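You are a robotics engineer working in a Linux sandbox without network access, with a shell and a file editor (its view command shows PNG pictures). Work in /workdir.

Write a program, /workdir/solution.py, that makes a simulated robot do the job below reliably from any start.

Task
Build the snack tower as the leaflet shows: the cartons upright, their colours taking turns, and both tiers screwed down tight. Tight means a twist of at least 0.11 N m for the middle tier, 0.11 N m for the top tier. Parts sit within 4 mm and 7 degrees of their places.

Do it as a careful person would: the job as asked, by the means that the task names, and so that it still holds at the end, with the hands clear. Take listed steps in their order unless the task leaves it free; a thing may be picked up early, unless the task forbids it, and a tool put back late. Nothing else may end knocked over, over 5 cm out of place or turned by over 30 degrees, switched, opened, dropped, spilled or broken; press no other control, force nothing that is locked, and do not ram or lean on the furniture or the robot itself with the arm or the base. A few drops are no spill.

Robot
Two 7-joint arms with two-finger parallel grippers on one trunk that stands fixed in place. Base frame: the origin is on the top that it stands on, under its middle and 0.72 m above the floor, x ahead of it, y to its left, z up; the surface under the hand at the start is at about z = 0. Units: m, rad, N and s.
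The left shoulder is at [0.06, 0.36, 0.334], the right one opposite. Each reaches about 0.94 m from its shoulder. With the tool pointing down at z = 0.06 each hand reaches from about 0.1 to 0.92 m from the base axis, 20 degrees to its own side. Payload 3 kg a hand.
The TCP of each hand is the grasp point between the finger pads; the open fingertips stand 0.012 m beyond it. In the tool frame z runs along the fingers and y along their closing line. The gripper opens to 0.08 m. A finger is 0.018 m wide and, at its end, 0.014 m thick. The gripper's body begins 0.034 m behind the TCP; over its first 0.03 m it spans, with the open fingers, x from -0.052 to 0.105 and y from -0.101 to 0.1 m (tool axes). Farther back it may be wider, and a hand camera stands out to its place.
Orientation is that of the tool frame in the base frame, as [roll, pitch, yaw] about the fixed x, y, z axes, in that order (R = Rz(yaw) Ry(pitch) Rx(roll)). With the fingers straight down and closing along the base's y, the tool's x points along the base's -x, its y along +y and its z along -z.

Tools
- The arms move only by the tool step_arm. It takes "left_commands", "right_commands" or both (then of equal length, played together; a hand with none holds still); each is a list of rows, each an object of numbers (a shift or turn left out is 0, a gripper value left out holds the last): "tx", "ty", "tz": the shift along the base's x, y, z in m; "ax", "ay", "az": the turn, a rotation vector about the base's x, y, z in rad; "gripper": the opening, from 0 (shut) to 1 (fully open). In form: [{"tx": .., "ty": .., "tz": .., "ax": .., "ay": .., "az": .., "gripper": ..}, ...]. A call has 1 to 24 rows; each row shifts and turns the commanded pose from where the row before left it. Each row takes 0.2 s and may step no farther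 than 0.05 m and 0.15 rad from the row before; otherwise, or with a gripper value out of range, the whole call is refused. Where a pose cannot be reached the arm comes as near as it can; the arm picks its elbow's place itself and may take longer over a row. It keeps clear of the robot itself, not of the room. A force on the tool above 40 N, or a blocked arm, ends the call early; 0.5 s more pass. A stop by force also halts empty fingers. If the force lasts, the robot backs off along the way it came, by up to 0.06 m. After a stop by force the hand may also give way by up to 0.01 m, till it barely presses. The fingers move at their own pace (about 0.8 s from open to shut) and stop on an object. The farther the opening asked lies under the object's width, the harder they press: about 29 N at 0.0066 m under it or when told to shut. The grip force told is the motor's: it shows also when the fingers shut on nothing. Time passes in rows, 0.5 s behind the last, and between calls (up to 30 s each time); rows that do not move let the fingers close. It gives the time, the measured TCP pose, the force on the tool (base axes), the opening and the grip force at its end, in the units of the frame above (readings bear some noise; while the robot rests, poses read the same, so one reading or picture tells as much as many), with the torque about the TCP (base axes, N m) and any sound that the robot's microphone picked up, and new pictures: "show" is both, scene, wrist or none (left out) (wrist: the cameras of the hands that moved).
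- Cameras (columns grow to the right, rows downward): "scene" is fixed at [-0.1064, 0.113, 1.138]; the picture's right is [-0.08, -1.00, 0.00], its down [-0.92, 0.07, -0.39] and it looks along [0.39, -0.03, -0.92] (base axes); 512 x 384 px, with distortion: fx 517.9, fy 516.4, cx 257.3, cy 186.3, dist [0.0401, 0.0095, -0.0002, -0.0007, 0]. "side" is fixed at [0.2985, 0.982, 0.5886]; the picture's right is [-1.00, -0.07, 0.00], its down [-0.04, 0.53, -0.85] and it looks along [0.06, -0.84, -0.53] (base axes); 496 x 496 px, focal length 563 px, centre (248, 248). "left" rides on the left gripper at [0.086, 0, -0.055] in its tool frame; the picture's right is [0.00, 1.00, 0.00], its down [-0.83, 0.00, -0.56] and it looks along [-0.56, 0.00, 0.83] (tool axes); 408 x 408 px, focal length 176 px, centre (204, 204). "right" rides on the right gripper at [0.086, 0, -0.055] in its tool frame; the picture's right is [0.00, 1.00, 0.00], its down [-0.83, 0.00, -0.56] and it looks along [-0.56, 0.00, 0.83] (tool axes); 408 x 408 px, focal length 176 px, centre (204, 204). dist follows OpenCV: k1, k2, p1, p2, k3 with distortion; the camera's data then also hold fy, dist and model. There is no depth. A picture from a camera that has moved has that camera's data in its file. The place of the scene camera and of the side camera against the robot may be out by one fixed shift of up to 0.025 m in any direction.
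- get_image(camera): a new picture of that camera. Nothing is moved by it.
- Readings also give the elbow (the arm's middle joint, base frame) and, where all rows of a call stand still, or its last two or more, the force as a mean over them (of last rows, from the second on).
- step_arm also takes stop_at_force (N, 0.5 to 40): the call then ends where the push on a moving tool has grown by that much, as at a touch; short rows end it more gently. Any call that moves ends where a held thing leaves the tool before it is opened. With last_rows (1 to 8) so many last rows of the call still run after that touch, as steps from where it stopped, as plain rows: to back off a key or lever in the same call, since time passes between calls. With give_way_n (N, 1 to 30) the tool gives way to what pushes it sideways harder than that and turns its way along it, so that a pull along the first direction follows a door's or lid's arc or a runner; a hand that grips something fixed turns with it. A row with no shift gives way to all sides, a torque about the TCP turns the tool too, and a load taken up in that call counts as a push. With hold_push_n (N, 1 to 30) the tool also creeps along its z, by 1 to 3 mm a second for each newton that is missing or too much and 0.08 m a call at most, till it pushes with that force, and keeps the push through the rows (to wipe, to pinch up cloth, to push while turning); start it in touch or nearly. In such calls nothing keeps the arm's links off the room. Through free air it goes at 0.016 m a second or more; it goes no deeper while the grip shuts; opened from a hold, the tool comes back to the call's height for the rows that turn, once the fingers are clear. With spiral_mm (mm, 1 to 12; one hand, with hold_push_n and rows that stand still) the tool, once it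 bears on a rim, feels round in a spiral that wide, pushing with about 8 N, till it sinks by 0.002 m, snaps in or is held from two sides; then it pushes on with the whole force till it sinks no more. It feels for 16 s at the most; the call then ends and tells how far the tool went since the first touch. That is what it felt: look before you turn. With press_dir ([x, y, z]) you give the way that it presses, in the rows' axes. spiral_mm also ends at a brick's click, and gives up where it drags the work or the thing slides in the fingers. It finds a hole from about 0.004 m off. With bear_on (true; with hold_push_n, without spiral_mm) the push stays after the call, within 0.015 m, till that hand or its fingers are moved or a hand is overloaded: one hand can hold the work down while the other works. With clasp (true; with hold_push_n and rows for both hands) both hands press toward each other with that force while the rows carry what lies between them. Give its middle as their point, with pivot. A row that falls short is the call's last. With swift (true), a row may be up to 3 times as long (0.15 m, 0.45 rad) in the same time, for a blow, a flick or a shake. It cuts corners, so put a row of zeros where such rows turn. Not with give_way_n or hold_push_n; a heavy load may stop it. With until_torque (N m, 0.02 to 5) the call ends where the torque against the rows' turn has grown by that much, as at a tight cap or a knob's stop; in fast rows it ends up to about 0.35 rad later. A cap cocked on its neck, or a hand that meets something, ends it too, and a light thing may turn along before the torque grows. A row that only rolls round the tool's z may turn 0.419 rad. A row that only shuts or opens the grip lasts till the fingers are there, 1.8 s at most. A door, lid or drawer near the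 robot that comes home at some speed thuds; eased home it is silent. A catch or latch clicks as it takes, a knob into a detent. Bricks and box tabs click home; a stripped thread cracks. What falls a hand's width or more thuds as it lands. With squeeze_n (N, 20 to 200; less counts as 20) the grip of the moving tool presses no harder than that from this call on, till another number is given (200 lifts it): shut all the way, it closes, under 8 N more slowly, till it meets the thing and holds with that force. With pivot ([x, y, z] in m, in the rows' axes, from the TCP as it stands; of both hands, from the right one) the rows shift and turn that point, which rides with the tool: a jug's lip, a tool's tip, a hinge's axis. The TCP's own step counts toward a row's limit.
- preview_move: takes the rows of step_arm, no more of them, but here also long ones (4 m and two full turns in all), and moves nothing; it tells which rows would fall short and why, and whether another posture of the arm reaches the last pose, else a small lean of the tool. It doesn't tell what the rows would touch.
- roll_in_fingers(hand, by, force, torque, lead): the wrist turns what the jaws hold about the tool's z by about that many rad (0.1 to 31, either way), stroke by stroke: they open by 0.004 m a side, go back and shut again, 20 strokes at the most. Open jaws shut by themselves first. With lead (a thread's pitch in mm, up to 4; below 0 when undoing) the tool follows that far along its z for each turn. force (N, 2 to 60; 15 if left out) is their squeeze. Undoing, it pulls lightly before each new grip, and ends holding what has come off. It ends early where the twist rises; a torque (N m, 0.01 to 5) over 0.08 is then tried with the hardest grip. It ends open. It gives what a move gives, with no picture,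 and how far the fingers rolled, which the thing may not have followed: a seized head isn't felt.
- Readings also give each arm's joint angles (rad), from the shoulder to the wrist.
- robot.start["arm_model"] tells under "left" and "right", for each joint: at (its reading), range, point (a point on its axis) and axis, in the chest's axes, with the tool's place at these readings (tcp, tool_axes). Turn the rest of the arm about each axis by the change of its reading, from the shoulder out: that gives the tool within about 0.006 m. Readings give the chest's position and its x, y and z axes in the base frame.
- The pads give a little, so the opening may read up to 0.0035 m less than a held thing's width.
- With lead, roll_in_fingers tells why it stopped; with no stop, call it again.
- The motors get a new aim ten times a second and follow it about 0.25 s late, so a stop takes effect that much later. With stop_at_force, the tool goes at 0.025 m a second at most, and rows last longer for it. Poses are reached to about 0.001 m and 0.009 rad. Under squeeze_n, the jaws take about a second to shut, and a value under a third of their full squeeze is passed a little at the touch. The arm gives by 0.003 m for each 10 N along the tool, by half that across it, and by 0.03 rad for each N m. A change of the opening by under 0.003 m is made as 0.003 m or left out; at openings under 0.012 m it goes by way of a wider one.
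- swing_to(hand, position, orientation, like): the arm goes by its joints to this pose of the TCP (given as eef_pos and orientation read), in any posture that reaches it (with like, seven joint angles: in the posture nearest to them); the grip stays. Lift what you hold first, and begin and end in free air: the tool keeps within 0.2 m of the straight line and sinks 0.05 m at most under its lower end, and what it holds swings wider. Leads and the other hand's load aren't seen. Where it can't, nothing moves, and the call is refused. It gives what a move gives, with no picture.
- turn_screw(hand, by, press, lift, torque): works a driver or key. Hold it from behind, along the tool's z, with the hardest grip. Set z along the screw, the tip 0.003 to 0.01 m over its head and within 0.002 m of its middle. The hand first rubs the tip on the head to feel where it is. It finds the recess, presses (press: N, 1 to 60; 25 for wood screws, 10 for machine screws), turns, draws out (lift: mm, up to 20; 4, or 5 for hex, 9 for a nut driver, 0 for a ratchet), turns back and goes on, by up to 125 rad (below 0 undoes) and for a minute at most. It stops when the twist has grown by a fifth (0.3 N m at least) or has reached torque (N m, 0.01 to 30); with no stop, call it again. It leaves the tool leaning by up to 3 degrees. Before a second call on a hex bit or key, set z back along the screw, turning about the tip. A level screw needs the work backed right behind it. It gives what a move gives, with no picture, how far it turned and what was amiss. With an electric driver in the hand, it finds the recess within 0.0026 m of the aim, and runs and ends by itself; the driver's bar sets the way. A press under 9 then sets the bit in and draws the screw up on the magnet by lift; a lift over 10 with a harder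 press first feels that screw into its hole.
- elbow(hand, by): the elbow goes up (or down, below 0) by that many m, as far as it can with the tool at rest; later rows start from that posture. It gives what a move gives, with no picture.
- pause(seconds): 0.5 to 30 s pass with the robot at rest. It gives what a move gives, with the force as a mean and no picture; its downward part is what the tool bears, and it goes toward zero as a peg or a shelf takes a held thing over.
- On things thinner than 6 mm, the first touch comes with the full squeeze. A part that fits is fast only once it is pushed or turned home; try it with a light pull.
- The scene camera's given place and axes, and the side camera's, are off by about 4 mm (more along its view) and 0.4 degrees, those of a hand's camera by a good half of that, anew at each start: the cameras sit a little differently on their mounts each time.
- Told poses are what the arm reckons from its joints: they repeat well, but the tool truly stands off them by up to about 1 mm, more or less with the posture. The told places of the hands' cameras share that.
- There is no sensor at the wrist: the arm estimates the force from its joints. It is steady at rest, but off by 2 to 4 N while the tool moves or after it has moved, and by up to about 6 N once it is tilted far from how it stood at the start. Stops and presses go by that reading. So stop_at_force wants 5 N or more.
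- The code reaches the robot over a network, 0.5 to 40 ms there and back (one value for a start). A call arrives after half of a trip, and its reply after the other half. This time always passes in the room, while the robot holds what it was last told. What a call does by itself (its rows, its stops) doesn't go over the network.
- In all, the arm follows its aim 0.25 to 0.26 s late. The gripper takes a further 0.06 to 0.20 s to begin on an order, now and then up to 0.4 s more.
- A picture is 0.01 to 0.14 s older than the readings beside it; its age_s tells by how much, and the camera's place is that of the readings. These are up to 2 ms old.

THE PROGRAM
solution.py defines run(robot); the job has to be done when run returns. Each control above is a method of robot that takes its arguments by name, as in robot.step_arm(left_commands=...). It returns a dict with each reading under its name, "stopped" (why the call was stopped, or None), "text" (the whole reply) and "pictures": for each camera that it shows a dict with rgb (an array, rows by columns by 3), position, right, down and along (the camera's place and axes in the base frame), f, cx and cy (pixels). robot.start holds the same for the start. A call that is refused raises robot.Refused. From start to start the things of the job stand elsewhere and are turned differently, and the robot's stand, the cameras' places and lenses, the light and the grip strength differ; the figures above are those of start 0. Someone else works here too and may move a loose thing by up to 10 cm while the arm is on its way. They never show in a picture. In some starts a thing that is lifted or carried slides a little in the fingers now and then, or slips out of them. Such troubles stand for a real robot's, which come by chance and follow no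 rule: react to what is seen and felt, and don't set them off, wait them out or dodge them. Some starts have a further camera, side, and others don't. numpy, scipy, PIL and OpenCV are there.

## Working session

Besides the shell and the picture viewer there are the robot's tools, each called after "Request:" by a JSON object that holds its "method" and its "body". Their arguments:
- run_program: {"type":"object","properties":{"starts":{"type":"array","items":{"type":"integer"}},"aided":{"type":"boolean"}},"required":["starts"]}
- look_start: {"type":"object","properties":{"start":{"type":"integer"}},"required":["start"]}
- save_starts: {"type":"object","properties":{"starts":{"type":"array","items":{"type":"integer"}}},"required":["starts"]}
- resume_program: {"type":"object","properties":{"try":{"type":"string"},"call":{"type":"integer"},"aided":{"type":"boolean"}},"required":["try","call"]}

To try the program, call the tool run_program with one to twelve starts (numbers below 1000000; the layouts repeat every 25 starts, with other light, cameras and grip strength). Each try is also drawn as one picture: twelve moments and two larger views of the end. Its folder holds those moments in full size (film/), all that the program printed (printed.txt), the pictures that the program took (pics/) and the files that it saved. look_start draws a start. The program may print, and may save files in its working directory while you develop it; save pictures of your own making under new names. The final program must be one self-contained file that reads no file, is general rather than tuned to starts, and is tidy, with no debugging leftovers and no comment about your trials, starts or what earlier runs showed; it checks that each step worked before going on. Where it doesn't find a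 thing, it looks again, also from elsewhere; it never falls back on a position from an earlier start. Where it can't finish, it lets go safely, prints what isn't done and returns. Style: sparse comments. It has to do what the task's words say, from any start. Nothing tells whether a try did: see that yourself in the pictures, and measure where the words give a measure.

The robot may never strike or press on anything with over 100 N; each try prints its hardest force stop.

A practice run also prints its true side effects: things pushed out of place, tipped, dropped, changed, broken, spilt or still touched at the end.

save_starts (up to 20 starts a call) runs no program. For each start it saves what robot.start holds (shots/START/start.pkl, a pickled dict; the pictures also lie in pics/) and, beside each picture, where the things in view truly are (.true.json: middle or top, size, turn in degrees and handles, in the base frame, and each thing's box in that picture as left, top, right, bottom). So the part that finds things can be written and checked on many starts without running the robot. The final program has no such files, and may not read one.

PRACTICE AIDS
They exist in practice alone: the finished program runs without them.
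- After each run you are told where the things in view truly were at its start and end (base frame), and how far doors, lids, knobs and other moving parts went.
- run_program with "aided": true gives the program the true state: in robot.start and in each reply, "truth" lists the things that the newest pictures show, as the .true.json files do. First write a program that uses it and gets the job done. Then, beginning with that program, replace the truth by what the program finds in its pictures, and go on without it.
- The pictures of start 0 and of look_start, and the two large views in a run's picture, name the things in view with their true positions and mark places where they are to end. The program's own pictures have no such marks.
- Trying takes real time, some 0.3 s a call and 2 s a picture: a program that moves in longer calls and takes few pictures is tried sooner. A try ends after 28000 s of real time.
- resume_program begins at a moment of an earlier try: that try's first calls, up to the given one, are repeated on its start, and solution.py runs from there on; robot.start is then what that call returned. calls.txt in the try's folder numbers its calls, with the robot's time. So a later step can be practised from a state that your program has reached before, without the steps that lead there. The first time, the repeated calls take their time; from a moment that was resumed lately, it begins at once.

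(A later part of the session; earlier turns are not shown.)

```bash
cd /workdir && cat src/s3_vision.py src/s4_find.py
```

```text
# ---------------------------------------------------------------- measuring in pictures

# Weights on log red, green and blue whose sum is higher on a paint than beside it.
TONES = {'red': (2.4, -2.0, -0.4), 'teal': (-2.4, 1.6, 0.8), 'pink': (1.2, -3.6, 2.4), 'yellow': (0, 2.6, -2.4),
         'purple': (0, -3.0, 3.0), 'orange': (3.2, -2.4, -0.8), 'brown': (0, -3.0, 0), 'beige': (-0.4, 0, 3.6),
         'white': (0, 0, 2.6), 'wood': (4.0, 0, -3.0), 'paper': (1.5, 1.5, 0), 'plain': (0, 0, 0)}
BODY_ROW = 342
MOUNT = at(0.0856, 0, -0.0546) @ ry(-34.22 * DEG) @ rz(np.pi / 2)


def lookup(image, pixels):
    flat = pixels.reshape(-1, 2).astype(np.float32)
    padded = np.resize(flat, (-(-len(flat) // 512), 512, 2))
    values = cv2.remap(image, padded, None, cv2.INTER_LINEAR, borderMode=cv2.BORDER_CONSTANT)
    return values.reshape((-1,) + image.shape[2:])[:len(flat)].reshape(pixels.shape[:-1] + image.shape[2:])


class View:
    """A hand camera's picture, with what of the robot stood in its way."""

    def __init__(self, picture, blockers, skew=np.eye(4)):
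        rgb = np.asarray(picture['rgb'], np.float32)
        pale = (np.ptp(rgb, axis=2) < 0.16 * rgb.max(2)) & (rgb.max(2) < 245)
        cast = rgb[pale].mean(0) if pale.sum() > 300 else np.ones(3, np.float32)
        self.rgb = rgb * np.clip(cast.mean() / cast, 0.95, 1.05)
        told = at(*picture['position'])
        told[:3, :3] = Rotation.from_matrix(np.array([picture[k] for k in ('right', 'down', 'along')]).T).as_matrix()
        self.T, self.tool = told @ skew, told @ inv(MOUNT)
        self.f, self.centre = picture['f'], np.array([picture['cx'], picture['cy']]) - 0.5
        self.blockers, self.last_row = blockers, BODY_ROW

    def project(self, points):
        local = (points - pos(self.T)) @ axes(self.T)
        depth = np.maximum(local[..., 2], 1e-4)
        return local[..., :2] * (self.f / depth)[..., None] + self.centre, depth

    def shows(self, pixels, margin=3):
        return ((pixels > margin) & (pixels < np.array([self.rgb.shape[1] - 1, self.last_row]) - margin)).all(-1)


def open_edges(view, shape, T, others, most=160):
    """The edge samples of a posed shape that a view shows."""
    e, R, eye = shape.edges, axes(T).T, pos(view.T)
    p = apply(T, e['p'])
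    facing_a, facing_b = dot(e['a'] @ R, unit(p - eye)), dot(e['b'] @ R, unit(p - eye))
    inner = (facing_a < -0.12) & (facing_b < -0.12)
    index = np.flatnonzero((inner | (facing_a * facing_b <= 0)) & view.shows(view.project(p)[0]))
    index = index[np.linspace(0, len(index) - 1, min(len(index), most)).astype(int)]
    e, p, inner = e[index], p[index], inner[index]
    tangent = e['tangent'] @ R
    ray = p - eye - tangent * dot(p - eye, tangent)[:, None]
    normal = unit(cross(tangent, ray))
    normal[dot(normal, (e['a'] + e['b']) @ R) < 0] *= -1
    k = np.minimum(e['radius'] / np.maximum(norm(ray), 1e-6), 1)[:, None]
    normal = normal * np.sqrt(1 - k * k) - k * unit(ray)
    p = p + normal * e['radius'][:, None]
    pixel, depth = view.project(p)

    sight = unit(pos(T) - eye)
    others = join(others, view.blockers)
    others = others[norm(cross(pos(others['T']) - eye, sight)) < norm(others['half']) + others['grow'] + shape.radius]
    solids = join(moved(shape.solids, T), others)
    enter, leave = ray_spans(eye, p + normal * 0.0002 - eye, solids)
    hit = (enter < leave) & (leave > 0)
    hit[np.arange(len(e)), e['owner']] = False
    paint = shape.solids['paint'][e['owner']]
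    behind = np.where(hit, enter, 9).argmin(1)
    alike = hit.any(1) & (solids['paint'][behind] == paint)
    clear = ~(hit & (enter < 1 - 0.002 / depth[:, None])).any(1) & view.shows(pixel) & (k[:, 0] < 0.9)
    flat = (normal @ axes(view.T))[:, :2]
    found = dict(index=index, p=p, normal=normal, pixel=pixel, across=unit(flat), paint=paint, rim=~inner,
                 plain=inner | alike | (paint == 'plain'), gain=view.f / depth / np.maximum(norm(flat), 1e-6))
    return {name: value[clear] for name, value in found.items()}


def match_edges(view, e, window):
    """How many pixels outward of each sample the picture's edge lies, and how clear it is."""
    if not len(e['p']):
        return np.zeros(0), np.zeros(0)
    steps = np.arange(-np.ceil(window) - 2, np.ceil(window) + 2.1, 0.5)
    line = e['pixel'][:, None] + steps[:, None] * e['across'][:, None]
    beside = (e['across'][:, ::-1] * (0.7, -0.7))[:, None]
    strip = np.clip(np.stack([line - beside, line, line + beside]), 0, view.rgb.shape[1] - 1)
    rgb = lookup(view.rgb, strip).mean(0)
    logs = np.log(rgb + 10)
    jump = logs[:, :-6] - logs[:, 6:]
    slope = norm(rgb[:, 2:-4] - rgb[:, 4:-2])
    tone = np.array([TONES[paint] for paint in e['paint']])
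    strength = np.tanh(np.where(e['plain'][:, None], 2.0 * norm(jump), dot(jump, tone[:, None])))
    before, here, after = slope[:, :-2], slope[:, 1:-1], slope[:, 2:]
    steps, strength = steps[4:-4], strength[:, 1:-1] * ((here >= before) & (here > after))
    strength = strength * (here > 0.7 * ndimage.maximum_filter1d(here * (strength > 0.2), 7, axis=1))
    best = np.arange(len(rgb)), (strength * np.exp(-0.5 * (steps / window) ** 2)).argmax(1)
    bend = np.minimum(before[best] - 2 * here[best] + after[best], -1e-6)
    shift = steps[best[1]] + 0.25 * np.clip((before[best] - after[best]) / bend, -1, 1)
    return shift, np.clip((strength[best] - 0.15) / 0.45, 0, 1)


def spread_of(shift, spin):
    return np.diag(1 / np.concatenate([np.broadcast_to(shift, 3), np.broadcast_to(spin, 3)]) ** 2)


LOOSE = spread_of(0.02, 0.4)


def fit_pose(shape, T, views, others, windows=(4, 2.5, 1.5), prior=None, weight=LOOSE):
    """Moves a pose till the shape's edges lie on those in the views; also gives the share that do."""
    prior = T if prior is None else prior
    quality, n = 0.0, 6 + len(views)
    # One more unknown for each view: how much blur and shade swell the outline.
    stiffness = np.eye(n) / 0.2 ** 2
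    stiffness[:6, :6] = weight
    for window in windows:
        rows = [(np.zeros((0, n)), [], [], [], [])]
        for view, column in zip(views, np.eye(len(views))):
            e = open_edges(view, shape, T, others, most=max(90, 420 // len(views)))
            shift, clear = match_edges(view, e, window)
            J = e['gain'][:, None] * np.hstack([e['normal'], cross(e['p'] - pos(T), e['normal'])])
            trust = clear * np.where(e['plain'], 0.5, 1) * min(1, 50 / max(len(shift), 1)) / 0.5 ** 2
            rows.append((np.hstack([J, np.outer(e['rim'], column)]), shift, trust, clear, np.where(e['plain'], 0.25, 1)))
        J, shift, trust, clear, share = (np.concatenate(column) for column in zip(*rows))
        if len(shift) < 8:
            return T, 0.0
        pull, step = np.r_[offset(prior, T), np.zeros(len(views))], np.zeros(n)
        for scale in window * np.array([1.0, 0.6, 0.45, 0.35, 0.35]):
            w = trust / (1 + ((shift - J @ step) / scale) ** 2) ** 1.5
            step = np.linalg.solve(J.T @ (J * w[:, None]) + stiffness, J.T @ (w * shift) + stiffness @ pull)
        T = nudged(T, step[:6])
        quality = float((share * clear * np.exp(-0.5 * ((shift - J @ step) / 0.8) ** 2)).sum() / (share.sum() + 4))
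    return T, quality


def camera_skew(pictures, width):
    """How a hand camera sits off its told place, from where it sees its own fingers."""
    views = [View(picture, join()) for picture in pictures]
    for view in views:
        view.T, view.last_row = MOUNT, view.rgb.shape[0]
    fingers = finger_shape(width, inv(MOUNT))
    e = open_edges(views[0], fingers, MOUNT, join())
    shifts = np.stack(mesh(*[np.arange(-0.009, 0.0091, 0.001)] * 3), 1)
    pixels = views[0].project(e['p'] + shifts[:, None])[0]
    tone = np.log(np.median([view.rgb[..., 2] for view in views], 0) + 10)
    steps = np.tanh(2 * (lookup(tone, pixels - 1.5 * e['across']) - lookup(tone, pixels + 1.5 * e['across'])))
    T = at(*shifts[steps.sum(1).argmax()]) @ MOUNT
    T, quality = fit_pose(fingers, T, views, join(), (2.5, 1.5, 1), MOUNT, spread_of(0.003, 0.0012))
    return inv(T) @ MOUNT if quality > 0.3 else np.eye(4)


def camera_twist(things, views):
    """The turn of a hand camera about its TCP, which the fingers can't show, that makes its views agree."""
    H, g = np.eye(3) / 0.004 ** 2, np.zeros(3)
    for thing in things:
        others = join(*[other.solids for other in things if other is not thing])
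        A, b = np.zeros((9, 9)), np.zeros(9)
        for view in views:
            e = open_edges(view, thing.shape, thing.T, others, 60)
            shift, clear = match_edges(view, e, 2)
            twist = -cross(e['p'] - pos(view.tool), e['normal']) @ axes(view.tool)
            J = e['gain'][:, None] * np.hstack([e['normal'], cross(e['p'] - pos(thing.T), e['normal']), twist])
            w = 2 * clear / (1 + shift ** 2) ** 1.5
            A, b = A + J.T @ (J * w[:, None]), b + J.T @ (w * shift)
        K = A[6:, :6] @ inv(A[:6, :6] + LOOSE)
        H, g = H + A[6:, 6:] - K @ A[:6, 6:], g + b[6:] - K @ b[:6]
    return nudged(np.eye(4), np.r_[0, 0, 0, np.linalg.solve(H, g)])


# ---------------------------------------------------------------- finding things

CELL = 0.003
GRID_X, GRID_Y = np.arange(0.0, 0.72, CELL), np.arange(-0.78, 0.80, CELL)
LEVEL = spread_of((0.02, 0.02, 0.0004), (0.003, 0.003, 0.4))
NEARLY_LEVEL = spread_of((0.02, 0.02, 0.003), (0.04, 0.04, 0.4))
HUES = {'red': (-10, 14, 0.42), 'pink': (-55, -10, 0.25), 'teal': (130, 197, 0.27), 'yellow': (36, 60, 0.56),
        'orange': (4, 26, 0.56), 'purple': (250, 296, 0.3)}


class Thing:
    def __init__(self, kind, T, quality=1.0, views=()):
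        self.kind, self.shape, self.T, self.quality = kind, SHAPES[kind], T, quality
        self.views, self.doubted, self.seated, self.tight = list(views), False, False, kind not in TIERS
        self.right_way_up, self.turned, self.times_set_aside, self.false_alarms = 0.0, 0.0, 0, 0

    @property
    def solids(self):
        return moved(self.shape.solids, self.T)


def solids_of(things):
    return join(*[thing.solids for thing in things])


def hidden(view, points, solids):
    eye = pos(view.T)
    enter, leave = ray_spans(eye, points - eye, join(solids, view.blockers))
    return ((enter < leave) & (leave > 0) & (enter < 0.99)).any(1)


def best_views(views, point, count, solids=join()):
    """The views that show a point largest."""
    sizes = []
    for view in views:
        pixel, depth = view.project(point[None])
        sizes.append(1 / depth[0] if view.shows(pixel)[0] and not hidden(view, point[None], solids)[0] else 0)
    sizes = np.array(sizes) / [norm(pos(view.T) - point) for view in views]
    return [views[k] for k in np.argsort(-sizes)[:count] if sizes[k] > 0]


def cover(view, solids):
    """A mask of the pixels that solids take up."""
    mask = np.zeros(view.rgb.shape[:2], np.uint8)
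    n = sphere_points(40)
    for s in solids:
        corner = np.sign(n) if not s['round'] else np.c_[unit(n[:, :2]), np.sign(n[:, 2])]
        pixels, depth = view.project(apply(s['T'], corner * s['half'] + n * s['grow'] * 1.06))
        if (depth > 0.02).sum() > 3:
            cv2.fillConvexPoly(mask, cv2.convexHull(np.round(pixels[depth > 0.02]).astype(np.int32)), 1)
    return mask > 0


def unblocked(view):
    mask = ~cover(view, view.blockers)
    mask[BODY_ROW:] = False
    return mask


def on_plane(view, image, z, xs=GRID_X, ys=GRID_Y):
    """A picture laid on a level plane; zero where it doesn't reach."""
    K = np.array([[view.f, 0, view.centre[0]], [0, view.f, view.centre[1]], [0, 0, 1]])
    plane = np.stack([(0, ys[1] - ys[0], 0), (xs[1] - xs[0], 0, 0), (xs[0], ys[0], z) - pos(view.T)], 1)
    flat = cv2.warpPerspective(image, K @ axes(view.T).T @ plane, (len(ys), len(xs)),
                               flags=cv2.INTER_LINEAR | cv2.WARP_INVERSE_MAP)
    x, y = xs[:, None] - view.T[0, 3], ys - view.T[1, 3]
    flat[(x * x + y * y > 0.42 ** 2) | (x * view.T[0, 2] + y * view.T[1, 2] < (view.T[2, 3] - z) * view.T[2, 2])] = 0
    return flat


def outline_matches(kind, views, others, height, yaws, owners=(0,), count=3, least_y=-1):
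    """Level poses at which the upper edges of some of a shape's solids show up best."""
    shape = SHAPES[kind]
    e = shape.edges[np.isin(shape.edges['owner'], owners) & ((shape.edges['a'] + shape.edges['b'])[:, 2] > 0.9)]
    e = e[dot(e['a'], e['p']) > 0] if kind == 'hoop' else e
    e = e[::max(1, len(e) // 48)]
    ways = around(16)[:, :2, 0]
    steps, seen = np.zeros((8, len(GRID_X), len(GRID_Y)), np.float32), 0.7
    for view in views:
        tone = np.log(view.rgb + 10) @ np.float32(TONES[shape.solids['paint'][owners[0]]])
        valid = np.float32(unblocked(view) & ~cover(view, others))
        tone, valid = cv2.split(on_plane(view, np.dstack([tone, valid]), height + e['p'][0, 2]))
        valid = cv2.erode(np.float32(valid > 0.99), np.ones((3, 3)))
        slope = [cv2.Sobel(tone, cv2.CV_32F, 1 - k, k) * valid / 3 for k in (1, 0)]
        steps += np.clip(-np.tensordot(np.float32(ways[:8]), slope, 1), -1, 1)
        seen = seen + valid
    pad = int(shape.radius / CELL) + 2
    steps = np.pad(np.concatenate([steps, -steps]) / seen, ((0, 0), (pad, pad), (pad, pad)))
    scores = np.zeros((len(yaws), len(GRID_X), len(GRID_Y)), np.float32)
    for score, yaw in zip(scores, yaws):
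        cells = np.round(apply(rz(yaw), e['p']) / CELL).astype(int) + pad
        for (i, j, _), k in zip(cells, (apply(rz(yaw), e['a'] + e['b'])[:, :2] @ ways.T).argmax(1)):
            score += steps[k, i:i + len(GRID_X), j:j + len(GRID_Y)]
    scores[..., GRID_Y < least_y], poses = -1e9, []
    for _ in range(count):
        k, i, j = np.unravel_index(scores.argmax(), scores.shape)
        poses.append(at(GRID_X[i], GRID_Y[j], height) @ rz(yaws[k]))
        scores[:, max(i - 5, 0):i + 6, max(j - 5, 0):j + 6] = -1e9
    return poses


def best_fit(kind, poses, views, others, windows=(4, 2.5, 1.5), weight=LOOSE, count=5):
    things = []
    for T in poses:
        near = views if SHAPES[kind].radius > 0.15 else best_views(views, pos(T), count)
        things.append(Thing(kind, *fit_pose(SHAPES[kind], T, near, others, windows, weight=weight), near))
    return max(things, key=lambda thing: thing.quality)


def mean_tone(views, paint, points, apart_from=join()):
    total, count = 0.0, 1e-6
    for view in views:
        pixels = view.project(points)[0]
        valid = view.shows(pixels) & (lookup(np.float32(cover(view, apart_from)), pixels) == 0)
        total = total + np.log(lookup(view.rgb, pixels) + 10) @ TONES[paint] * valid
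        count = count + valid
    return total / count + np.zeros(points.shape[:-1])


def with_best_heading(thing):
    """The pose turned so that the pockets, holes or bow lie where the views show them."""
    if thing.kind == 'hoop':
        paint, wall = 'purple', thing.solids[:-1]
        marks = np.stack(mesh(np.linspace(-0.024, 0.024, 13), [-0.086, -0.091], [0.011, 0.016]), 1)
    else:
        paint, wall, e = 'brown', join(), thing.shape.edges
        e = e[(thing.shape.solids['paint'][e['owner']] == paint) & ((e['a'] + e['b'])[:, 2] > 0.9)]
        marks = e['p'] - 0.001 * (e['a'] + e['b'])
    poses = thing.T @ around(180)
    scores = mean_tone(thing.views, paint, apply(poses, marks), wall).mean(1)
    return thing.T if thing.kind == 'hoop' and scores.max() < 0.6 else poses[scores.argmax()]


def fit_round(kind, T, views, others, weight):
    thing = Thing(kind, T, views=best_views(views, pos(T), 5))
    for windows in ((4, 2.5), (2.5, 1.5, 1.5)):
        thing = best_fit(kind, [with_best_heading(thing)], views, others, windows, weight)
    return thing


def find_round(kind, views, others):
    found = []
    for T in outline_matches(kind, views, others, 0 if kind == 'base' else BOARD, [0], range(24 if kind == 'hoop' else 1)):
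        found.append(fit_round(kind, T, views, others, LEVEL if kind == 'base' else NEARLY_LEVEL))
        if found[-1].quality > 0.6:
            break
    return max(found, key=lambda thing: thing.quality)


def find_straight(kind, views, others):
    if kind == 'holder':
        poses = outline_matches(kind, views, others, BOARD, np.arange(-30, 31, 2) * DEG, (1, 2, 3), 8)
        return best_fit(kind, poses, views, others, weight=LEVEL)
    if kind == 'side table':
        poses = outline_matches(kind, views, others, 0, [0], least_y=0.4)
    else:
        poses = outline_matches(kind, views, others, 0, np.arange(-21, 22, 1.5) * DEG)
    return best_fit(kind, poses, views, others, (9, 5, 2.5), LEVEL)


def paint_masks(view):
    hue, saturation, value = cv2.split(cv2.cvtColor(view.rgb, cv2.COLOR_RGB2HSV))
    return {paint: ((hue - low) % 360 < high - low) & (saturation > least) & (value * saturation > 20)
            for paint, (low, high, least) in HUES.items()}


def paint_volume(paint, views, others, height):
    """On a grid over the table: positive where all views show this paint, negative where one looks through."""
    heights = np.arange(0, height, CELL)
    images, rough = [], 0
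    for view in views:
        masks = paint_masks(view)
        own = cv2.morphologyEx(np.uint8(masks[paint]), cv2.MORPH_CLOSE, np.ones((5, 5)))
        own[cover(view, grown(others[others['paint'] == paint], 0.002))] = 0
        unsure = np.uint8(np.any(list(masks.values()), 0) | cover(view, others[others['paint'] == 'beige']))
        for contour in cv2.findContours(own, cv2.RETR_EXTERNAL, cv2.CHAIN_APPROX_SIMPLE)[0]:
            cv2.fillPoly(own, [contour], 1)
            cv2.fillConvexPoly(unsure, cv2.convexHull(contour), 1)
        unsure = cv2.morphologyEx(unsure, cv2.MORPH_CLOSE, np.ones((9, 9))) | cv2.dilate(own, np.ones((5, 5)))
        images.append(np.float32(np.dstack([own, (1 - own) * (1 - 0.9 * unsure)]) * unblocked(view)[..., None]))
        rough = rough + np.array([on_plane(view, images[-1], z, GRID_X[::2], GRID_Y[::2]) for z in heights[3::3]])
    likely = np.argwhere((rough[..., 0] > 1.5) & (rough[..., 0] > 2 * rough[..., 1]))[:, 1:] * 2
    if not len(likely):
        return np.zeros((1, 1, 1), np.float32), np.zeros(3)
    low, high = np.maximum(likely.min(0) - 16, 0), likely.max(0) + 16
    xs, ys = GRID_X[low[0]:high[0]], GRID_Y[low[1]:high[1]]
    votes = np.stack([sum(on_plane(view, image, z, xs, ys) for view, image in zip(views, images)) for z in heights], 2)
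    volume = np.maximum((votes[..., 0] - 3 * votes[..., 1] - 0.7) / (votes.sum(-1) + 1), -0.6)
    return volume, np.array([xs[0], ys[0], 0])


def in_volume(volume, corner, points):
    cells = np.round((points - corner) / CELL).astype(int)
    inside = ((cells >= 0) & (cells < volume.shape)).all(-1)
    return np.where(inside, volume[tuple(np.moveaxis(cells * inside[..., None], -1, 0))], -0.6)


def carve(volume, corner, solids):
    cells = np.argwhere(volume > -0.3)
    points = cells * CELL + corner
    for k in range(len(solids)):
        inside = norm(nearest_in(solids[k:k + 1], points) - points) <= solids['grow'][k] + 1e-9
        volume[tuple(cells[inside].T)] = -0.3


def carton_guesses(size, volume, corner, seed, count=4):
    """Poses near a seed at which a box takes in most of the paint."""
    poses = np.array([rz(yaw) @ ry(tip) @ rz(roll) for tip in np.arange(0, 91, 15) * DEG
                      for yaw in np.linspace(0, 2 * np.pi, int(23 * np.sin(tip)) + 1, endpoint=False)
                      for roll in np.arange(0, 180, 15) * DEG if tip < 1.5 or yaw < 3.1])
    grid = np.stack(mesh([-0.4, 0, 0.4], [-0.33, 0.33], [-0.44, -0.15, 0.15, 0.44]), 1) * size
    moves = np.vstack([np.zeros(3), np.eye(3), -np.eye(3)])
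    centres = np.tile(seed, (len(poses), 1))
    first = np.stack(mesh([-0.22, 0, 0.22], [0], np.linspace(-0.36, 0.36, 5)), 1) * size
    for shifts, keep in ((first, 500), (moves * 0.005, 300), (moves * 0.004, 200), (moves * 0.003, 100), (moves * 0.002, 100)):
        tried = centres[:, None] + apply(poses, shifts)
        scores = in_volume(volume, corner, tried[:, :, None] + apply(poses, grid)[:, None]).mean(2)
        rise = np.abs(poses[:, None, 2, :3])
        scores += 0.06 * (rise.max(2) > 0.99) - np.clip(5 * np.abs(tried[..., 2] - rise @ size / 2 - 0.004), 0.02, 0.08)
        order = np.argsort(-scores.max(1))[:keep]
        poses, centres = poses[order], tried[order, scores[order].argmax(1)]
    guesses = []
    for T, score in zip(placed(poses, centres), scores.max(1)[order]):
        if score > 0 and all(np.abs(np.diag(axes(T).T @ axes(G))).min() < 0.93 or norm(pos(T) - pos(G)) > 0.012
                             for G in guesses[:count]):
            guesses.append(T)
    return guesses[:count]


def lollipop_guesses(head, views, count=3):
    """Poses with the stick along the brightest lines that leave a head."""
    yaw, tip = mesh(np.arange(0, 360, 3) * DEG, np.array([0, 40, 55, 63, 70, 76, 82, 89, 96, 104]) * DEG)
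    poses = at(*head) @ rz(yaw) @ ry(tip)
    sticks = apply(poses, -np.linspace(0.026, STICK - 0.004, 8)[:, None] * UP)
    scores = np.zeros(len(poses))
    for view in views:
        aside = 0.0045 * unit(cross(poses[:, None, :3, 2], sticks - pos(view.T)))
        left, middle, right = mean_tone([view], 'white', np.stack([sticks - aside, sticks, sticks + aside]))
        scores += np.clip(middle - np.maximum(left, right), 0, 1).mean(1)
    guesses = []
    for _ in range(count):
        guesses.append(poses[scores.argmax()])
        scores[poses[:, :3, 2] @ guesses[-1][:3, 2] > 0.95] = -1
    return guesses


def find_painted(kind, wanted, views, others, height):
    """Up to so many cartons or lollipops of a kind, apart from those among the other solids."""
    volume, corner = paint_volume('orange' if kind == 'lollipop' else kind, views, others, height)
    carve(volume, corner, others[others['paint'] != 'brown'])
    found = []
    for _ in range(wanted + 5):
        smooth = ndimage.uniform_filter(volume, 4 if kind == 'lollipop' else 6, mode='constant')
        if smooth.max() < 0.05 or sum(thing.quality > 0.55 for thing in found) >= wanted:
            break
        seed = np.array(np.unravel_index(smooth.argmax(), smooth.shape)) * CELL + corner - CELL / 2
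        if kind == 'lollipop':
            guesses = lollipop_guesses(seed, best_views(views, seed, 5))
        else:
            guesses = carton_guesses(CARTONS[kind], volume, corner, seed)
        taken = ball(seed, 0.018)
        if guesses:
            thing = best_fit(kind, guesses, views, join(others, solids_of(found)), (5, 3, 2))
            core = thing.shape.solids[0]
            inside = in_volume(volume, corner, apply(thing.T, sphere_points(60) * (0.9 * core['half'] + 0.5 * core['grow'])))
            thing.quality *= np.clip(0.6 + 1.3 * inside.mean(), 0, 1)
            if thing.quality > 0.3 and clearance(thing.solids[None], solids_of(found))[0] > -0.004:
                found.append(thing)
                taken = join(ball(seed, 0.008), grown(thing.solids, 0.002))
        carve(volume, corner, taken)
    return sorted(found, key=lambda thing: -thing.quality)[:wanted]


def find_hoop(views, others, seats):
    """The hoop lying flat, on its seat, or at any slant along a circle through three spots of its paint."""
    found = [find_round('hoop', views, others)]
    if found[0].quality < 0.6:
        volume, corner = paint_volume('purple', views, others, 0.16)
        spots = np.vstack([np.argwhere(volume > 0.2), np.zeros((1, 3))]) * CELL + corner
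        a, b, c = spots[np.random.default_rng(0).integers(len(spots), size=(3, 6000))]
        u, v, n = a - c, b - c, cross(a - c, b - c)
        centres = c + cross(dot(u, u)[:, None] * v - dot(v, v)[:, None] * u, n) / (2 * dot(n, n)[:, None] + 1e-12)
        n = unit(n * np.sign(n[:, 2:]))
        poses = at(*centres.T) @ rz(np.arctan2(n[:, 1], n[:, 0])) @ ry(np.arccos(np.minimum(n[:, 2], 1))) @ at(z=-HOOP_HEIGHT / 2)
        ring = (around(30)[:, None, :3, 0] * HOOP_RADIUS + np.outer([0.2, 0.8], UP) * HOOP_HEIGHT).reshape(-1, 3)
        scores = in_volume(volume, corner, apply(poses, ring)).mean(1)
        found += [fit_round('hoop', T, views, others, LOOSE) for T in [*seats[:1], *poses[np.argsort(-scores)[:3]]]]
    return max(found, key=lambda thing: thing.quality)


def centre_on_hole(view, hole):
    """Shifts a view so that it shows a hole just where it is taken to be; tells whether it shows one."""
    shifts = np.stack(mesh(*[np.arange(-0.006, 0.0061, 0.00025)] * 2, [0]), 1) @ axes(view.T).T
    inner, outer = (mean_tone([view], 'brown', hole + shifts[:, None] + radius * around(12)[:, :3, 0]) for radius in (0.002, 0.0053))
    contrast = inner.mean(1) - outer.mean(1) - outer.std(1)
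    view.T = at(*-shifts[contrast.argmax()]) @ view.T
    return contrast.max() > 0.15


def fit_held_lollipop(T, views, others):
    """Its pose near a guess: the head by its outline, the stick as a grey band unlike what lies on either side."""
    T = fit_pose(SHAPES['head'], T, views, others, (5, 3, 1.5), weight=spread_of(0.001, 0.1))[0]
    x, y, skew, pitch = mesh(*[[-0.0015, 0, 0.0015]] * 2, *[np.arange(-36, 37, 1.5) * DEG] * 2)
    poses, scores = T @ at(x, y) @ rx(skew) @ ry(pitch), -0.5 * np.hypot(skew, pitch) - 30 * np.hypot(x, y)
    lines = apply(poses, -np.outer(np.linspace(0.028, STICK - 0.003, 12), UP))
    for view in views:
        aside = unit(cross(poses[:, None, :3, 2], lines - pos(view.T)))
        left, a, b, right = (np.log(lookup(view.rgb, view.project(lines + by * aside)[0]) + 10)
                             for by in (-0.003, -0.0007, 0.0007, 0.003))
        band = np.tanh(6 * np.minimum(norm(left - a), norm(right - b))) * np.exp(-(np.ptp(a + b, axis=2) / 0.4) ** 2)
        scores += np.sqrt((band * np.exp(-(norm(a - b) / 0.5) ** 2)).mean(1) + 0.05)
    return fit_pose(SHAPES['shaded lollipop'], poses[scores.argmax()], views, others, (2, 1.5, 1), weight=spread_of(0.001, 0.03))[0]


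def print_evidence(carton, views, others):
    """Positive where the pale disc of the print lies toward the carton's -z, as on an upright one."""
    size, total = CARTONS[carton.kind], 0.0
    for view in views:
        toward = (pos(view.T) - pos(carton.T)) @ axes(carton.T)
        spots = np.stack(mesh([-0.2, 0, 0.2], [np.sign(toward[1]) / 2], [0.11, 0.16, 0.21, 0.26]), 1) * size
        spots = apply(carton.T, np.vstack([spots, spots * (1, 1, -1)]))
        shown = (view.shows(view.project(spots)[0]) & ~hidden(view, spots, others)).reshape(2, -1).all(0)
        upper, lower = mean_tone([view], carton.kind, spots).reshape(2, -1)
        total += (np.clip(upper - lower, -1, 1) * shown).mean() * max(abs(unit(toward)[1]) - 0.12, 0) * 0.25 / norm(toward)
    return total
```

```bash
cd /workdir && cat src/s5_arm.py src/s6_plan.py
```

```text
# ---------------------------------------------------------------- arm kinematics

HANDS = ('left', 'right')
OTHER = {'left': 'right', 'right': 'left'}
SHOULDER = {'left': at(0.06, 0.36, 0.334), 'right': at(0.06, -0.36, 0.334)}
SENSE = {'left': np.array([-1, 1, -1, 1, -1, 1, -1]), 'right': np.ones(7)}
LOWEST = np.array([-2.862, -1.728, -2.862, 0.105, -2.862, -0.576, -3.648])
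HIGHEST = np.array([2.862, 1.728, 2.862, 3.037, 2.862, 3.124, 2.077])
UPPER_ARM, FOREARM, WRIST, FLANGE = at(0.0825, 0, 0.316), at(-0.0825, 0, 0.384), at(-0.088), at(z=0.207)
LINK_BALLS = np.array([
    (0, 0, -0.01, -0.11, 0.06), (0, 0, -0.045, -0.055, 0.06), (0, 0, -0.075, 0, 0.06), (0, 0, -0.02, 0, 0.06),
    (1, 0, 0.03, 0, 0.06), (1, 0, 0.075, 0, 0.06), (1, 0, 0.045, 0.055, 0.06), (1, 0, 0.01, 0.115, 0.06),
    (1, 0, 0, 0.17, 0.06), (2, 0, 0, 0.22, 0.058), (2, 0.02, 0.01, 0.27, 0.058), (2, 0.0825, 0.058, 0.316, 0.058),
    (3, 0, 0, 0, 0.06), (3, 0, -0.058, 0, 0.06), (3, -0.0625, -0.01, 0.049, 0.06), (3, -0.0825, 0, 0.094, 0.06),
    (4, 0, 0, -0.22, 0.06), (4, 0, 0.04, -0.17, 0.055), (4, 0, 0.08, -0.12, 0.04), (4, 0, 0.09, -0.065, 0.04),
    (4, 0, 0.075, 0, 0.058), (5, 0, 0.01, 0, 0.06), (5, -0.044, 0, 0, 0.058), (5, -0.088, 0, -0.035, 0.056),
    (5, -0.088, 0, 0.02, 0.052)])
FIRST_FOREARM_BALL = 16
POLE = join(drum(0.05, 0, 1.0), block((0, 0.09), (-0.025, 0.025), (0, 0.2)), block((-0.1, 0.07), (-0.15, 0.15), (0.75, 1)))
FOOT = {hand: moved(join(block((-0.154, 0.03), (-0.095, 0.095), (0, 0.03)), drum(0.071, 0, 0.39),
                         grown(drum(0.053, 0, 0.144, T=at(0.012)), 0.044)), T @ at(z=-0.334))
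        for hand, T in SHOULDER.items()}
PARKED, READY = np.array([0, -0.65, 0, 1.85, 0, 1.6, 0]), np.array([0, -0.4, 0, 2.35, 0, 1.2, 0])


def link_frames(hand, q):
    """The frames of the seven links and of the tool, for rows of joint angles."""
    T, frames = SHOULDER[hand], []
    for k, angle in enumerate((q * SENSE[hand]).T):
        T = T @ {3: UPPER_ARM, 4: FOREARM, 6: WRIST}.get(k, np.eye(4)) @ turn(2 - k % 2, angle)
        frames.append(T)
    return np.stack(frames + [T @ FLANGE], -3)


def tool_at(hand, q):
    return link_frames(hand, q)[..., 7, :, :]


def arm_solids(hand, q, carried=join()):
    frames = link_frames(hand, q)
    balls = np.zeros((len(q), len(LINK_BALLS)), SOLID)
    balls['T'] = frames[:, LINK_BALLS[:, 0].astype(int)] @ at(*LINK_BALLS[:, 1:4].T)
    balls['grow'] = LINK_BALLS[:, 4]
    return join(balls, moved(carried, frames[:, 7]))


def joint_margin(q):
    return np.minimum(q - LOWEST, HIGHEST - q).min(-1)


def awkwardness(q):
    crowded = np.maximum(0.45 - np.minimum(q - LOWEST, HIGHEST - q), 0)
    return (5 * dot(crowded, crowded) + 0.5 * q[..., 2] ** 2 + 0.1 * q[..., 0] ** 2 + 0.12 * q[..., 4] ** 2
            + 3 * np.maximum(1.1 - q[..., 3], 0) ** 2)


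def postures(hand, T):
    """Joint angles that put the tool at a pose, the least awkward first."""
    q7 = np.arange(LOWEST[6] + 0.12, HIGHEST[6] - 0.12, 0.06) * SENSE[hand][6]
    wrist = inv(SHOULDER[hand]) @ T @ inv(FLANGE) @ rz(-q7) @ inv(WRIST)
    upper, fore = pos(UPPER_ARM), pos(FOREARM)
    with np.errstate(invalid='ignore'):
        bend = np.arccos((norm(pos(wrist)) ** 2 - upper @ upper - fore @ fore) / (2 * norm(upper) * norm(fore)))
        q4 = bend + np.arccos(unit(upper) @ unit(fore))
        u, v = -(upper @ axes(ry(q4))) - fore, pos(inv(wrist))
        q6 = np.arctan2(-v[:, 0], v[:, 2]) + np.arccos(u[:, 2] / np.hypot(v[:, 0], v[:, 2])) * [[1], [-1]]
        q5 = np.arctan2(0, u[:, 0]) - np.arctan2(v[:, 1], np.cos(q6) * v[:, 0] + np.sin(q6) * v[:, 2])
        R = wrist @ ry(-q6) @ rz(-q5) @ ry(-q4)
        side = np.array([1, -1])[:, None, None]
        q = np.stack(np.broadcast_arrays(np.arctan2(side * R[..., 1, 2], side * R[..., 0, 2]), side * lean(R),
                                         np.arctan2(side * R[..., 2, 1], -side * R[..., 2, 0]), q4,
                                         (q5 + np.pi) % (2 * np.pi) - np.pi, (q6 + 2) % (2 * np.pi) - 2, q7), -1)
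        q = q.reshape(-1, 7) * SENSE[hand]
        q = q[(joint_margin(q) > 0.12) & (q[:, 3] > 0.65) & (np.abs(q[:, 2]) < 1.6)]
    return q[np.argsort(awkwardness(q))]


def jacobian(hand, q, aim):
    frames = link_frames(hand, q)
    spin = frames[np.arange(7), :3, 2 - np.arange(7) % 2] * SENSE[hand][:, None]
    return np.hstack([cross(spin, pos(frames[7]) - pos(frames[:7])), spin]), offset(aim, frames[7])


def follow(hand, q, goal, step=0.02):
    """The postures along a straight move of the tool by the least joint motion, or None."""
    T = tool_at(hand, q)
    way = offset(goal, T)
    count = int(max(norm(way[:3]) / step, norm(way[3:]) / 0.2)) + 1
    path = [q]
    for k in range(count):
        aim = nudged(T, way * (k + 1) / count)
        for _ in range(2 if k < count - 1 else 3):
            J, error = jacobian(hand, q, aim)
            q = q + J @ np.linalg.solve(J.T @ J + 1e-6 * np.eye(6), error)
        cramped = joint_margin(q) < min(0.09, joint_margin(path[0]) - 0.01) or q[3] < 0.6
        if cramped or norm(error) > 0.01 or np.abs(q - path[-1]).max() > 0.35:
            return None
        path.append(q)


def eased(hand, start, goal):
    """A posture near another that brings the tool close to a pose, leaning it where the joints ask for that."""
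    q, weight = start, 1 / np.array([0.01, 0.01, 0.005, 0.1, 0.1, 0.1]) ** 2
    for _ in range(8):
        J, error = jacobian(hand, q, goal)
        back = np.clip(q, LOWEST + 0.2, HIGHEST - 0.2) - q
        step = np.linalg.solve(J * weight @ J.T + np.diag(4 + 600 * (back != 0)), J * weight @ error + 4 * (start - q) + 600 * back)
        q = np.clip(q + step / max(1, np.abs(step).max() / 0.3), LOWEST + 0.1, HIGHEST - 0.1)
        if np.abs(step).max() < 0.02:
            break
    return q


# ---------------------------------------------------------------- grasps

# The tool's pose in a thing's frame, the width between the pads, and how poor a hold it is.
GRASP = np.dtype([('T', float, (4, 4)), ('width', float), ('cost', float)])
FROM_PAD = DOWN @ at(z=-0.003)
PAD_POINTS = np.stack(mesh(np.linspace(-0.0075, 0.0075, 6), [0], np.linspace(-0.0045, 0.0105, 6)), 1)


def grasp_rows(kind, T, width, cost):
    rows = np.zeros(len(T), GRASP)
    rows['T'], rows['width'], rows['cost'] = T, width, cost
    rows = rows[rows['cost'] < 4]
    return rows[clearance(moved(hand_solids(width)[6:], rows['T']), SHAPES[kind].solids) > 0.007]


def carton_grasps(kind):
    found = []
    for frame in (np.eye(4), rz(np.pi / 2), rx(np.pi / 2), rx(-np.pi / 2)):
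        half = np.abs(CARTONS[kind] @ axes(frame)) / 2
        if half[1] > 0.03:
            continue
        spots = [h - np.array([0.011, 0.006] if h > 0.015 else [0.006, 0.002]) for h in half[::2]]
        x, z, pitch = mesh(*[np.r_[0, s, -s] for s in spots], np.arange(-180, 180, 10) * DEG)
        local = at(x, 0, z) @ ry(pitch) @ FROM_PAD
        bearing = np.clip((half - np.abs(apply(local, PAD_POINTS))).min(2) / 0.003 + 0.5, 0, 1).mean(1)
        T = frame @ local
        found.append(grasp_rows(kind, T, 2 * half[1], 2 * (1 - bearing) + 9 * (bearing < 0.5) + 15 * np.abs(x)))
    return np.concatenate(found)


def post_grasps(kind, width, heights):
    z, pitch = mesh(heights, np.arange(-50, 51, 10) * DEG)
    return grasp_rows(kind, at(z=z) @ ry(pitch) @ FROM_PAD, width, np.abs(pitch) + 50 * (z - heights[0]))


def hoop_grasps():
    yaw, pitch, flip = mesh(np.arange(-150, 151, 15) * DEG, np.arange(-30, 31, 15) * DEG, [0, np.pi])
    T = rz(yaw) @ at(0, HOOP_RADIUS, 0.014) @ ry(pitch) @ rz(flip) @ FROM_PAD
    return grasp_rows('hoop', T, 0.002, 4 * np.abs(pitch) + 1.5 * np.abs(np.cos(3 * yaw)) + 0.5 * np.abs(np.sin(yaw)))


def dipped(T, tool, hoop, angle):
    """A pose turned about its own origin so that the hoop's side away from the tool goes down."""
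    return nudged(T, np.r_[0, 0, 0, angle * unit(cross(hoop[:3, 2], pos(hoop - tool)))])


def lollipop_grasps(T):
    yaw, pitch, high = mesh(np.arange(0, 360, 5) * DEG, np.arange(-60, 61, 10) * DEG, [0.003, 0.0055])
    rise = 0.009 * (np.cos(pitch) + np.abs(np.sin(pitch))) - HEAD + high
    G = inv(T) @ at(*pos(T)) @ at(z=rise) @ rz(yaw) @ ry(pitch) @ FROM_PAD
    skew = np.abs(G[:, 2, 1])
    return grasp_rows('lollipop', G, 2 * HEAD, 5 * skew ** 2 + 9 * (skew > 0.48) + (rise / 0.0055) ** 2)


def pusher_poses(thing, way, ground):
    """Shut fingers behind a thing, in the form of grasps."""
    leans = np.array([0, 20, -20, 40, -40]) * DEG
    yaw, pitch, roll, high, behind = mesh(np.arange(4) * np.pi / 2, leans, leans, [0.004, 0.0115], [0.014, 0.02, 0.028])
    T = at(*pos(thing.T)) @ way @ at(-extent(thing.solids[:1], way[None, None, :3, 0])[0, 0] - behind)
    T = T @ rz(yaw) @ ry(pitch) @ rx(roll) @ DOWN @ at(z=-0.008)
    corners = np.stack(mesh([-0.009, 0.009], [-0.0145, 0.0145], [0.012]), 1)
    T = raised(T, ground + high - apply(T, corners)[..., 2].min(1))
    touching = clearance(moved(hand_solids(0)[:6], T), thing.solids) < 0.003
    cost = 30 * behind + 60 * high + 0.5 * (np.abs(pitch) + np.abs(roll)) + 9 * touching
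    return grasp_rows(thing.kind, inv(thing.T) @ T, -2 * PUSH_PLAY[0], cost)


PUSH_PLAY = (0.004,)
GRASPS = {kind: carton_grasps(kind) for kind in CARTONS}
GRASPS.update(middle=post_grasps('middle', 0.03, [0.051]), top=post_grasps('top', 0.04, [0.023, 0.028]), hoop=hoop_grasps())


def alike(kind, poses):
    """Poses together with all those in which the thing looks the same."""
    count = {'hoop': 1, 'middle': 12, 'top': 12, 'lollipop': 24}.get(kind, 2)
    return (poses[..., None, :, :] @ around(count)).reshape(-1, 4, 4)


# ---------------------------------------------------------------- planning

HOVER = 0.09
# The hoop goes out of round in a squeeze, so it is carried canted in a gap between the pads.
HOOP_GAP, CANT = 0.005, 14 * DEG
SHUT_HAND = join(hand_solids(0)[:6], grown(hand_solids(0)[6:], 0.003))


def hand_at(T, width):
    """The hand's solids, with some room to spare round its body, for poses and openings."""
    solids = moved(SHUT_HAND, T)
    spread = (T[..., :3, 1] * np.asarray(width)[..., None] / 2)[..., None, :]
    solids['T'][..., :3, :3, 3] += spread
    solids['T'][..., 3:6, :3, 3] -= spread
    return solids


def room_solids(left_edge):
    return join(block((-1, 1), (-1.5, 1.5), (-0.2, 0)), block((0.705, 1), (-1.5, 1.5), (0, 1.5)), POLE,
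                block((-1, 1), (left_edge + 0.015, 1.5), (0, 0.1)), block((-1, 1), (-1.5, left_edge - TABLE_WIDTH), (0, 1.5)))


class Space:
    """What one arm has to keep clear of."""

    def __init__(self, hand, solids, other_q=PARKED):
        self.hand = hand
        self.solids = join(solids, FOOT[OTHER[hand]], grown(arm_solids(OTHER[hand], other_q[None], SHUT_HAND)[0], 0.02))

    def room(self, q, carried, limit=0.02):
        arm = arm_solids(self.hand, q, carried)
        arm['grow'][:, :len(LINK_BALLS)] += 0.006
        return np.minimum(clearance(arm[:, 8:], self.solids, limit),
                          clearance(arm[:, FIRST_FOREARM_BALL:], FOOT[self.hand], limit))

    def line(self, q, goal, carried):
        """The posture after a straight move to a pose, if the arm can make it without a touch."""
        path = follow(self.hand, q, goal)
        return path[-1] if path is not None and self.room(path[1:], carried, 0.002).min() > 0.0005 else None

    def swings(self, a, b, carried, least):
        q = np.linspace(a, b, int(np.abs((b - a) * [1, 1, 1, 1, 0.5, 0.5, 0.3]).max() / 0.04) + 3)
        return self.room(q[1:-1], carried, least + 0.001).min() >= least

    def hover(self, q, carried):
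        """A posture above this one that a single swing joins to it, or None."""
        T = tool_at(self.hand, q)
        for goal in (raised(T, HOVER), raised(T, HOVER / 3) @ at(z=-HOVER)):
            above = eased(self.hand, q, goal)
            if self.swings(q, above, carried, 0.002) and self.room(above[None], carried)[0] > 0.008:
                return above
        return None

    def retreats(self, q):
        T = tool_at(self.hand, q)
        home = unit(pos(SHOULDER[self.hand] - T) * (0.5, 1, 0))
        shifts = 0.06 * UP, 0.14 * UP, 0.24 * UP, 0.06 * UP + 0.13 * home
        folded = np.r_[q[0], READY[1:6], q[6]], np.r_[q[0], PARKED[1:4], q[4:]], np.r_[PARKED[:4], q[4:]]
        return [eased(self.hand, q, at(*shift) @ T) for shift in shifts] + list(folded)

    def route(self, start, end, carried):
        """Postures to swing through from one to another, or None."""
        room = self.room(np.array([start, end]), carried, 0.023).min()
        least = room - min(0.003, abs(room) / 2)
        if self.swings(start, end, carried, least):
            return [end]
        vias = [self.retreats(q) for q in (start, (start + end) / 2, end)]
        ways = [[start] + [q for q in way if q is not None] + [end] for way in itertools.product(*[[None] + v for v in vias])]
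        ways.sort(key=lambda way: (np.abs(np.diff(way, axis=0)).max(1) + 0.5).sum() + 4 * tool_at(self.hand, np.array(way))[:, 2, 3].max())
        for margin in (least, min(least, 0.004)):
            known = {}
            for way in ways:
                for a, b in zip(way, way[1:]):
                    if (id(a), id(b)) not in known:
                        known[id(a), id(b)] = self.swings(a, b, carried, margin)
                    if not known[id(a), id(b)]:
                        break
                else:
                    return way[1:]
        return None


class Visit:
    """A hand at a thing: the thing's pose, the grasp, the play beside each pad and the arm's postures."""

    def __init__(self, hand, kind, T, grasp, play):
        self.hand, self.kind, self.T, self.grasp, self.opening = hand, kind, T, grasp, grasp['width'] + 2 * play
        self.tool, self.load = T @ grasp['T'], moved(SHAPES[kind].solids, inv(grasp['T']))
        self.lift = 0.04 if kind == 'lollipop' and lean(T) < 0.3 else 0.026 + 0.15 * lean(T) * (kind == 'hoop')
        backs = np.arange(0.015, 0.051, 0.005)
        free = clearance(moved(block((-0.01, 0.01), (-0.03, 0.03), (-0.03, 0.012)), at(z=-backs)), self.load) > 0.004
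        self.back = at(z=-backs[free.argmax() if free.any() else -1])
        self.q = self.empty_hover = self.laden_hover = self.cost = None

    def reach(self, space):
        """Looks for a posture from which the arm can leave, both with the thing and without."""
        T, fingers = self.tool, hand_at(np.eye(4), self.opening)
        options = postures(self.hand, T)[:30]
        options = options[space.room(options, fingers[6:], 0.003) > 0.001] if len(options) else options
        for _ in range(3):
            if not len(options):
                break
            self.q, options = options[0], options[np.abs(options - options[0]).max(1) > 0.4]
            ends = space.line(self.q, T @ self.back, fingers), space.line(self.q, raised(T, self.lift), fingers)
            if self.kind == 'hoop':
                ends += space.line(self.q, dipped(raised(T, 0.01), T, self.T, -CANT), hand_at(np.eye(4), 0)[6:]),
            if all(end is not None for end in ends):
                self.empty_hover, self.laden_hover = space.hover(ends[0], fingers), space.hover(ends[1], join(fingers, self.load))
                if self.empty_hover is not None and self.laden_hover is not None:
                    return True
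        return False


class Station:
    """The costs of holding a thing at some poses, by hand, pose and grasp; checked only as far as needed."""

    def __init__(self, kind, grasps, poses, solids, plays, costs, mishaps):
        self.kind, self.grasps, self.poses, self.plays = kind, grasps, poses, plays
        self.solids = join(solids, *FOOT.values())
        self.spaces = [Space(hand, solids) for hand in HANDS]
        along = apply(placed(poses, 0), grasps['T'][:, :3, 2])
        tilt = np.arccos(np.clip(-along[..., 2], -1, 1))
        wrist = apply(poses, pos(grasps['T'])) - FLANGE[2, 3] * along
        reach = np.array([norm(wrist - pos(SHOULDER[hand])) for hand in HANDS])
        self.cost = 0.6 * tilt ** 2 + 6 * (reach - 0.48) ** 2 + 8 * np.maximum(0.32 - reach, 0) + costs
        for hand, tool in mishaps:
            away = norm(wrist - pos(tool @ inv(FLANGE))) + norm(apply(poses, pos(grasps['T'] @ MOUNT)) - pos(tool @ MOUNT))
            self.cost[HANDS.index(hand)] += np.exp(-(away / 0.1) ** 2)
        self.cost[(tilt > 95 * DEG) | (reach < 0.16) | (reach > 0.79)] = np.inf
        self.play, self.visits = np.zeros(tilt.shape), {}
        self.best = self.cost.min(1)

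    def fit_hand(self, p, g):
        tools, width = self.poses[p] @ self.grasps['T'][g], self.grasps['width'][g]
        room = np.zeros((len(self.plays), len(p)))
        for k, play in enumerate(self.plays):
            wanted = room[k - 1] >= self.plays[k - 1] if k else np.ones(len(p), bool)
            room[k, wanted] = clearance(hand_at(tools[wanted], width[wanted] + 2 * play), self.solids, min(play, 0.005))
        self.play[p, g], room = np.array(self.plays)[room.argmax(0)], room.max(0)
        self.cost[:, p, g] += np.where(room < 0.0008, np.inf, 2 * (np.maximum(0.004 - room, 0) / 0.003) ** 2)
        self.best[:, np.unique(g)] = self.cost[:, :, np.unique(g)].min(1)

    def fit_arm(self, h, p, g):
        visit = self.visits[h, p, g] = Visit(HANDS[h], self.kind, self.poses[p], self.grasps[g], self.play[p, g])
        self.cost[h, p, g] += max(awkwardness(visit.q) - 1, 0) if visit.reach(self.spaces[h]) else np.inf
        visit.cost, self.best[h, g] = self.cost[h, p, g], self.cost[h, :, g].min()

    def settled(self, h, g, elsewhere):
        """Checks the most promising visit with this hand and grasp a step further; gives it once it has passed."""
        p = self.cost[h, :, g].argmin()
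        if not self.play[p, g]:
            near = np.union1d(np.argsort((self.best + elsewhere).min(0))[:300], [g])
            total = np.where(self.play[:, near] > 0, np.inf, (self.cost[:, :, near] + elsewhere[:, None, near]).min(0))
            total[p, near == g] = -1
            order = np.argsort(total, axis=None)[:min(300, np.isfinite(total).sum())]
            self.fit_hand(order // len(near), near[order % len(near)])
            return None
        if (h, p, g) not in self.visits:
            self.fit_arm(h, p, g)
        return self.visits[h, p, g] if np.isfinite(self.cost[h, p, g]) else None

    def ban(self, T):
        self.cost[:, (np.abs(self.poses[:, :3, 2:] - T[:3, 2:]) < 0.001).all((1, 2))] = np.inf
        self.best = self.cost.min(1)


class InHand:
    """Stands in for the station of a thing that is held already, and for the visit there."""
    cost = 0.0

    def __init__(self, hand, grasps):
        self.grasps, self.best = grasps, np.where(np.array(HANDS)[:, None] == hand, np.zeros(len(grasps)), np.inf)

    def settled(self, *_):
        return self


Move = namedtuple('Move', 'thing start end cost purpose', defaults=['aside'])


def best_move(thing, source, target, most=np.inf):
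    """The cheapest pair of visits that takes a thing from one station to another."""
    move = None
    for count in range(1000):
        total = source.best + target.best + source.grasps['cost']
        h, g = np.unravel_index(total.argmin(), total.shape)
        if not total[h, g] < (move.cost - 0.01 * count if move else most):
            break
        start = source.settled(h, g, target.best + source.grasps['cost'])
        end = start and target.settled(h, g, source.best + source.grasps['cost'])
        if end and (cost := start.cost + end.cost + source.grasps['cost'][g]) < (move.cost if move else most):
            move = Move(thing, start, end, cost)
    return move


def watch_postures(hand, solids, other_arm, fingers, hole):
    """Two postures from which a hand's camera sees a stick over a hole closely, from sides well apart."""
    space, found = Space(hand, join(solids, other_arm.ravel())), []
    stick = hole + np.outer([0.001, 0.002, 0.02, 0.035, 0.05], UP)
    blockers = join(grown(solids, 0.006 * (solids['grow'] != 0)), other_arm[1])
    far, rise, roll, high = mesh([0.11, 0.14, 0.18], np.array([20, 34]) * DEG, np.arange(8) * np.pi / 4, [0.28, 0.5])
    for side in around(18):
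        tools = at(*stick[3]) @ side @ ry(np.pi / 2 + rise) @ at(z=-far) @ rz(roll) @ rx(-high) @ inv(MOUNT)
        costs = 12 * far + tools[:, 2, 2] - rise + 9 * (clearance(moved(fingers, tools), space.solids, 0.03) < 0.022)
        options = []
        for k in [k for k in np.argsort(costs)[:24] if costs[k] < 2.2]:
            eye = pos(tools[k] @ MOUNT)
            enter, leave = ray_spans(eye, stick - eye, blockers)
            blocked = ((enter < leave) & (leave > 0) & (enter < 0.99)).any(1).sum()
            for q in postures(hand, tools[k])[:1] if blocked < 2 else []:
                options.append((costs[k] + blocked + awkwardness(q), q, side[:3, 0]))
        options.sort(key=lambda option: option[0])
        found += itertools.islice((option for option in options if space.room(option[1][None], fingers, 0.03)[0] > 0.02), 2)
    pairs = [(a[0] + b[0] + 4 * (a[2] @ b[2]) ** 2 + 0.3 * np.abs(a[1] - b[1]).max(), a[1], b[1])
             for a, b in itertools.combinations(found, 2) if abs(a[2] @ b[2]) < 0.8]
    return min(pairs, key=lambda pair: pair[0], default=[0])[1:]


def outlooks(solids, carried, points, weights, views):
    """Hands and postures, best first, whose cameras show most of some weighted points from sides not yet taken."""
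    def shown(cameras):
        local = apply(inv(cameras), points)
        x, y, z = np.moveaxis(local, -1, 0)
        return (np.abs(x) < z) & (-z < y) & (y < 0.2 * z) & (norm(local) < 0.38)

    earlier = [(unit(pos(view.T) - points), shown(view.T)) for view in views]
    weights = weights * 0.4 ** sum(seen for _, seen in earlier)
    centre = points[(np.exp(-(norm(points[:, None] - points) / 0.12) ** 2) @ weights * weights).argmax()]
    yaw, tilt = mesh(np.arange(0, 360, 45) * DEG, np.array([-15, 10, 35]) * DEG)
    options = []
    for eye in centre + np.vstack([0.24 * UP, 0.21 * UP + 0.13 * around(8)[:, :3, 0], 0.19 * UP + 0.21 * around(8)[:, :3, 0]]):
        enter, leave = ray_spans(eye, points - eye, solids)
        gains = weights * ~((enter < leave) & (leave > 0) & (enter < 0.8)).any(1)
        for direction, seen in earlier:
            gains = gains * np.where(seen, np.clip(norm(unit(eye - points) - direction) / 0.6, 0, 1), 1)
        tools = at(*eye) @ rz(yaw) @ ry(tilt) @ DOWN @ at(*-pos(MOUNT))
        gains = shown(tools @ MOUNT) @ (gains / norm(points - eye)) * np.cos(tilt)
        options += [(gain * liking, hand, T) for gain, T in zip(gains, tools) for hand, liking in zip(carried, (1, 0.6))]
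    spaces = {hand: Space(hand, solids) for hand in carried}
    for _, hand, T in sorted(options, key=lambda option: -option[0]):
        q = postures(hand, T)[:1]
        if len(q) and awkwardness(q[0]) < 1.2 and spaces[hand].room(q, carried[hand], 0.04)[0] > 0.03:
            yield hand, q[0]
```

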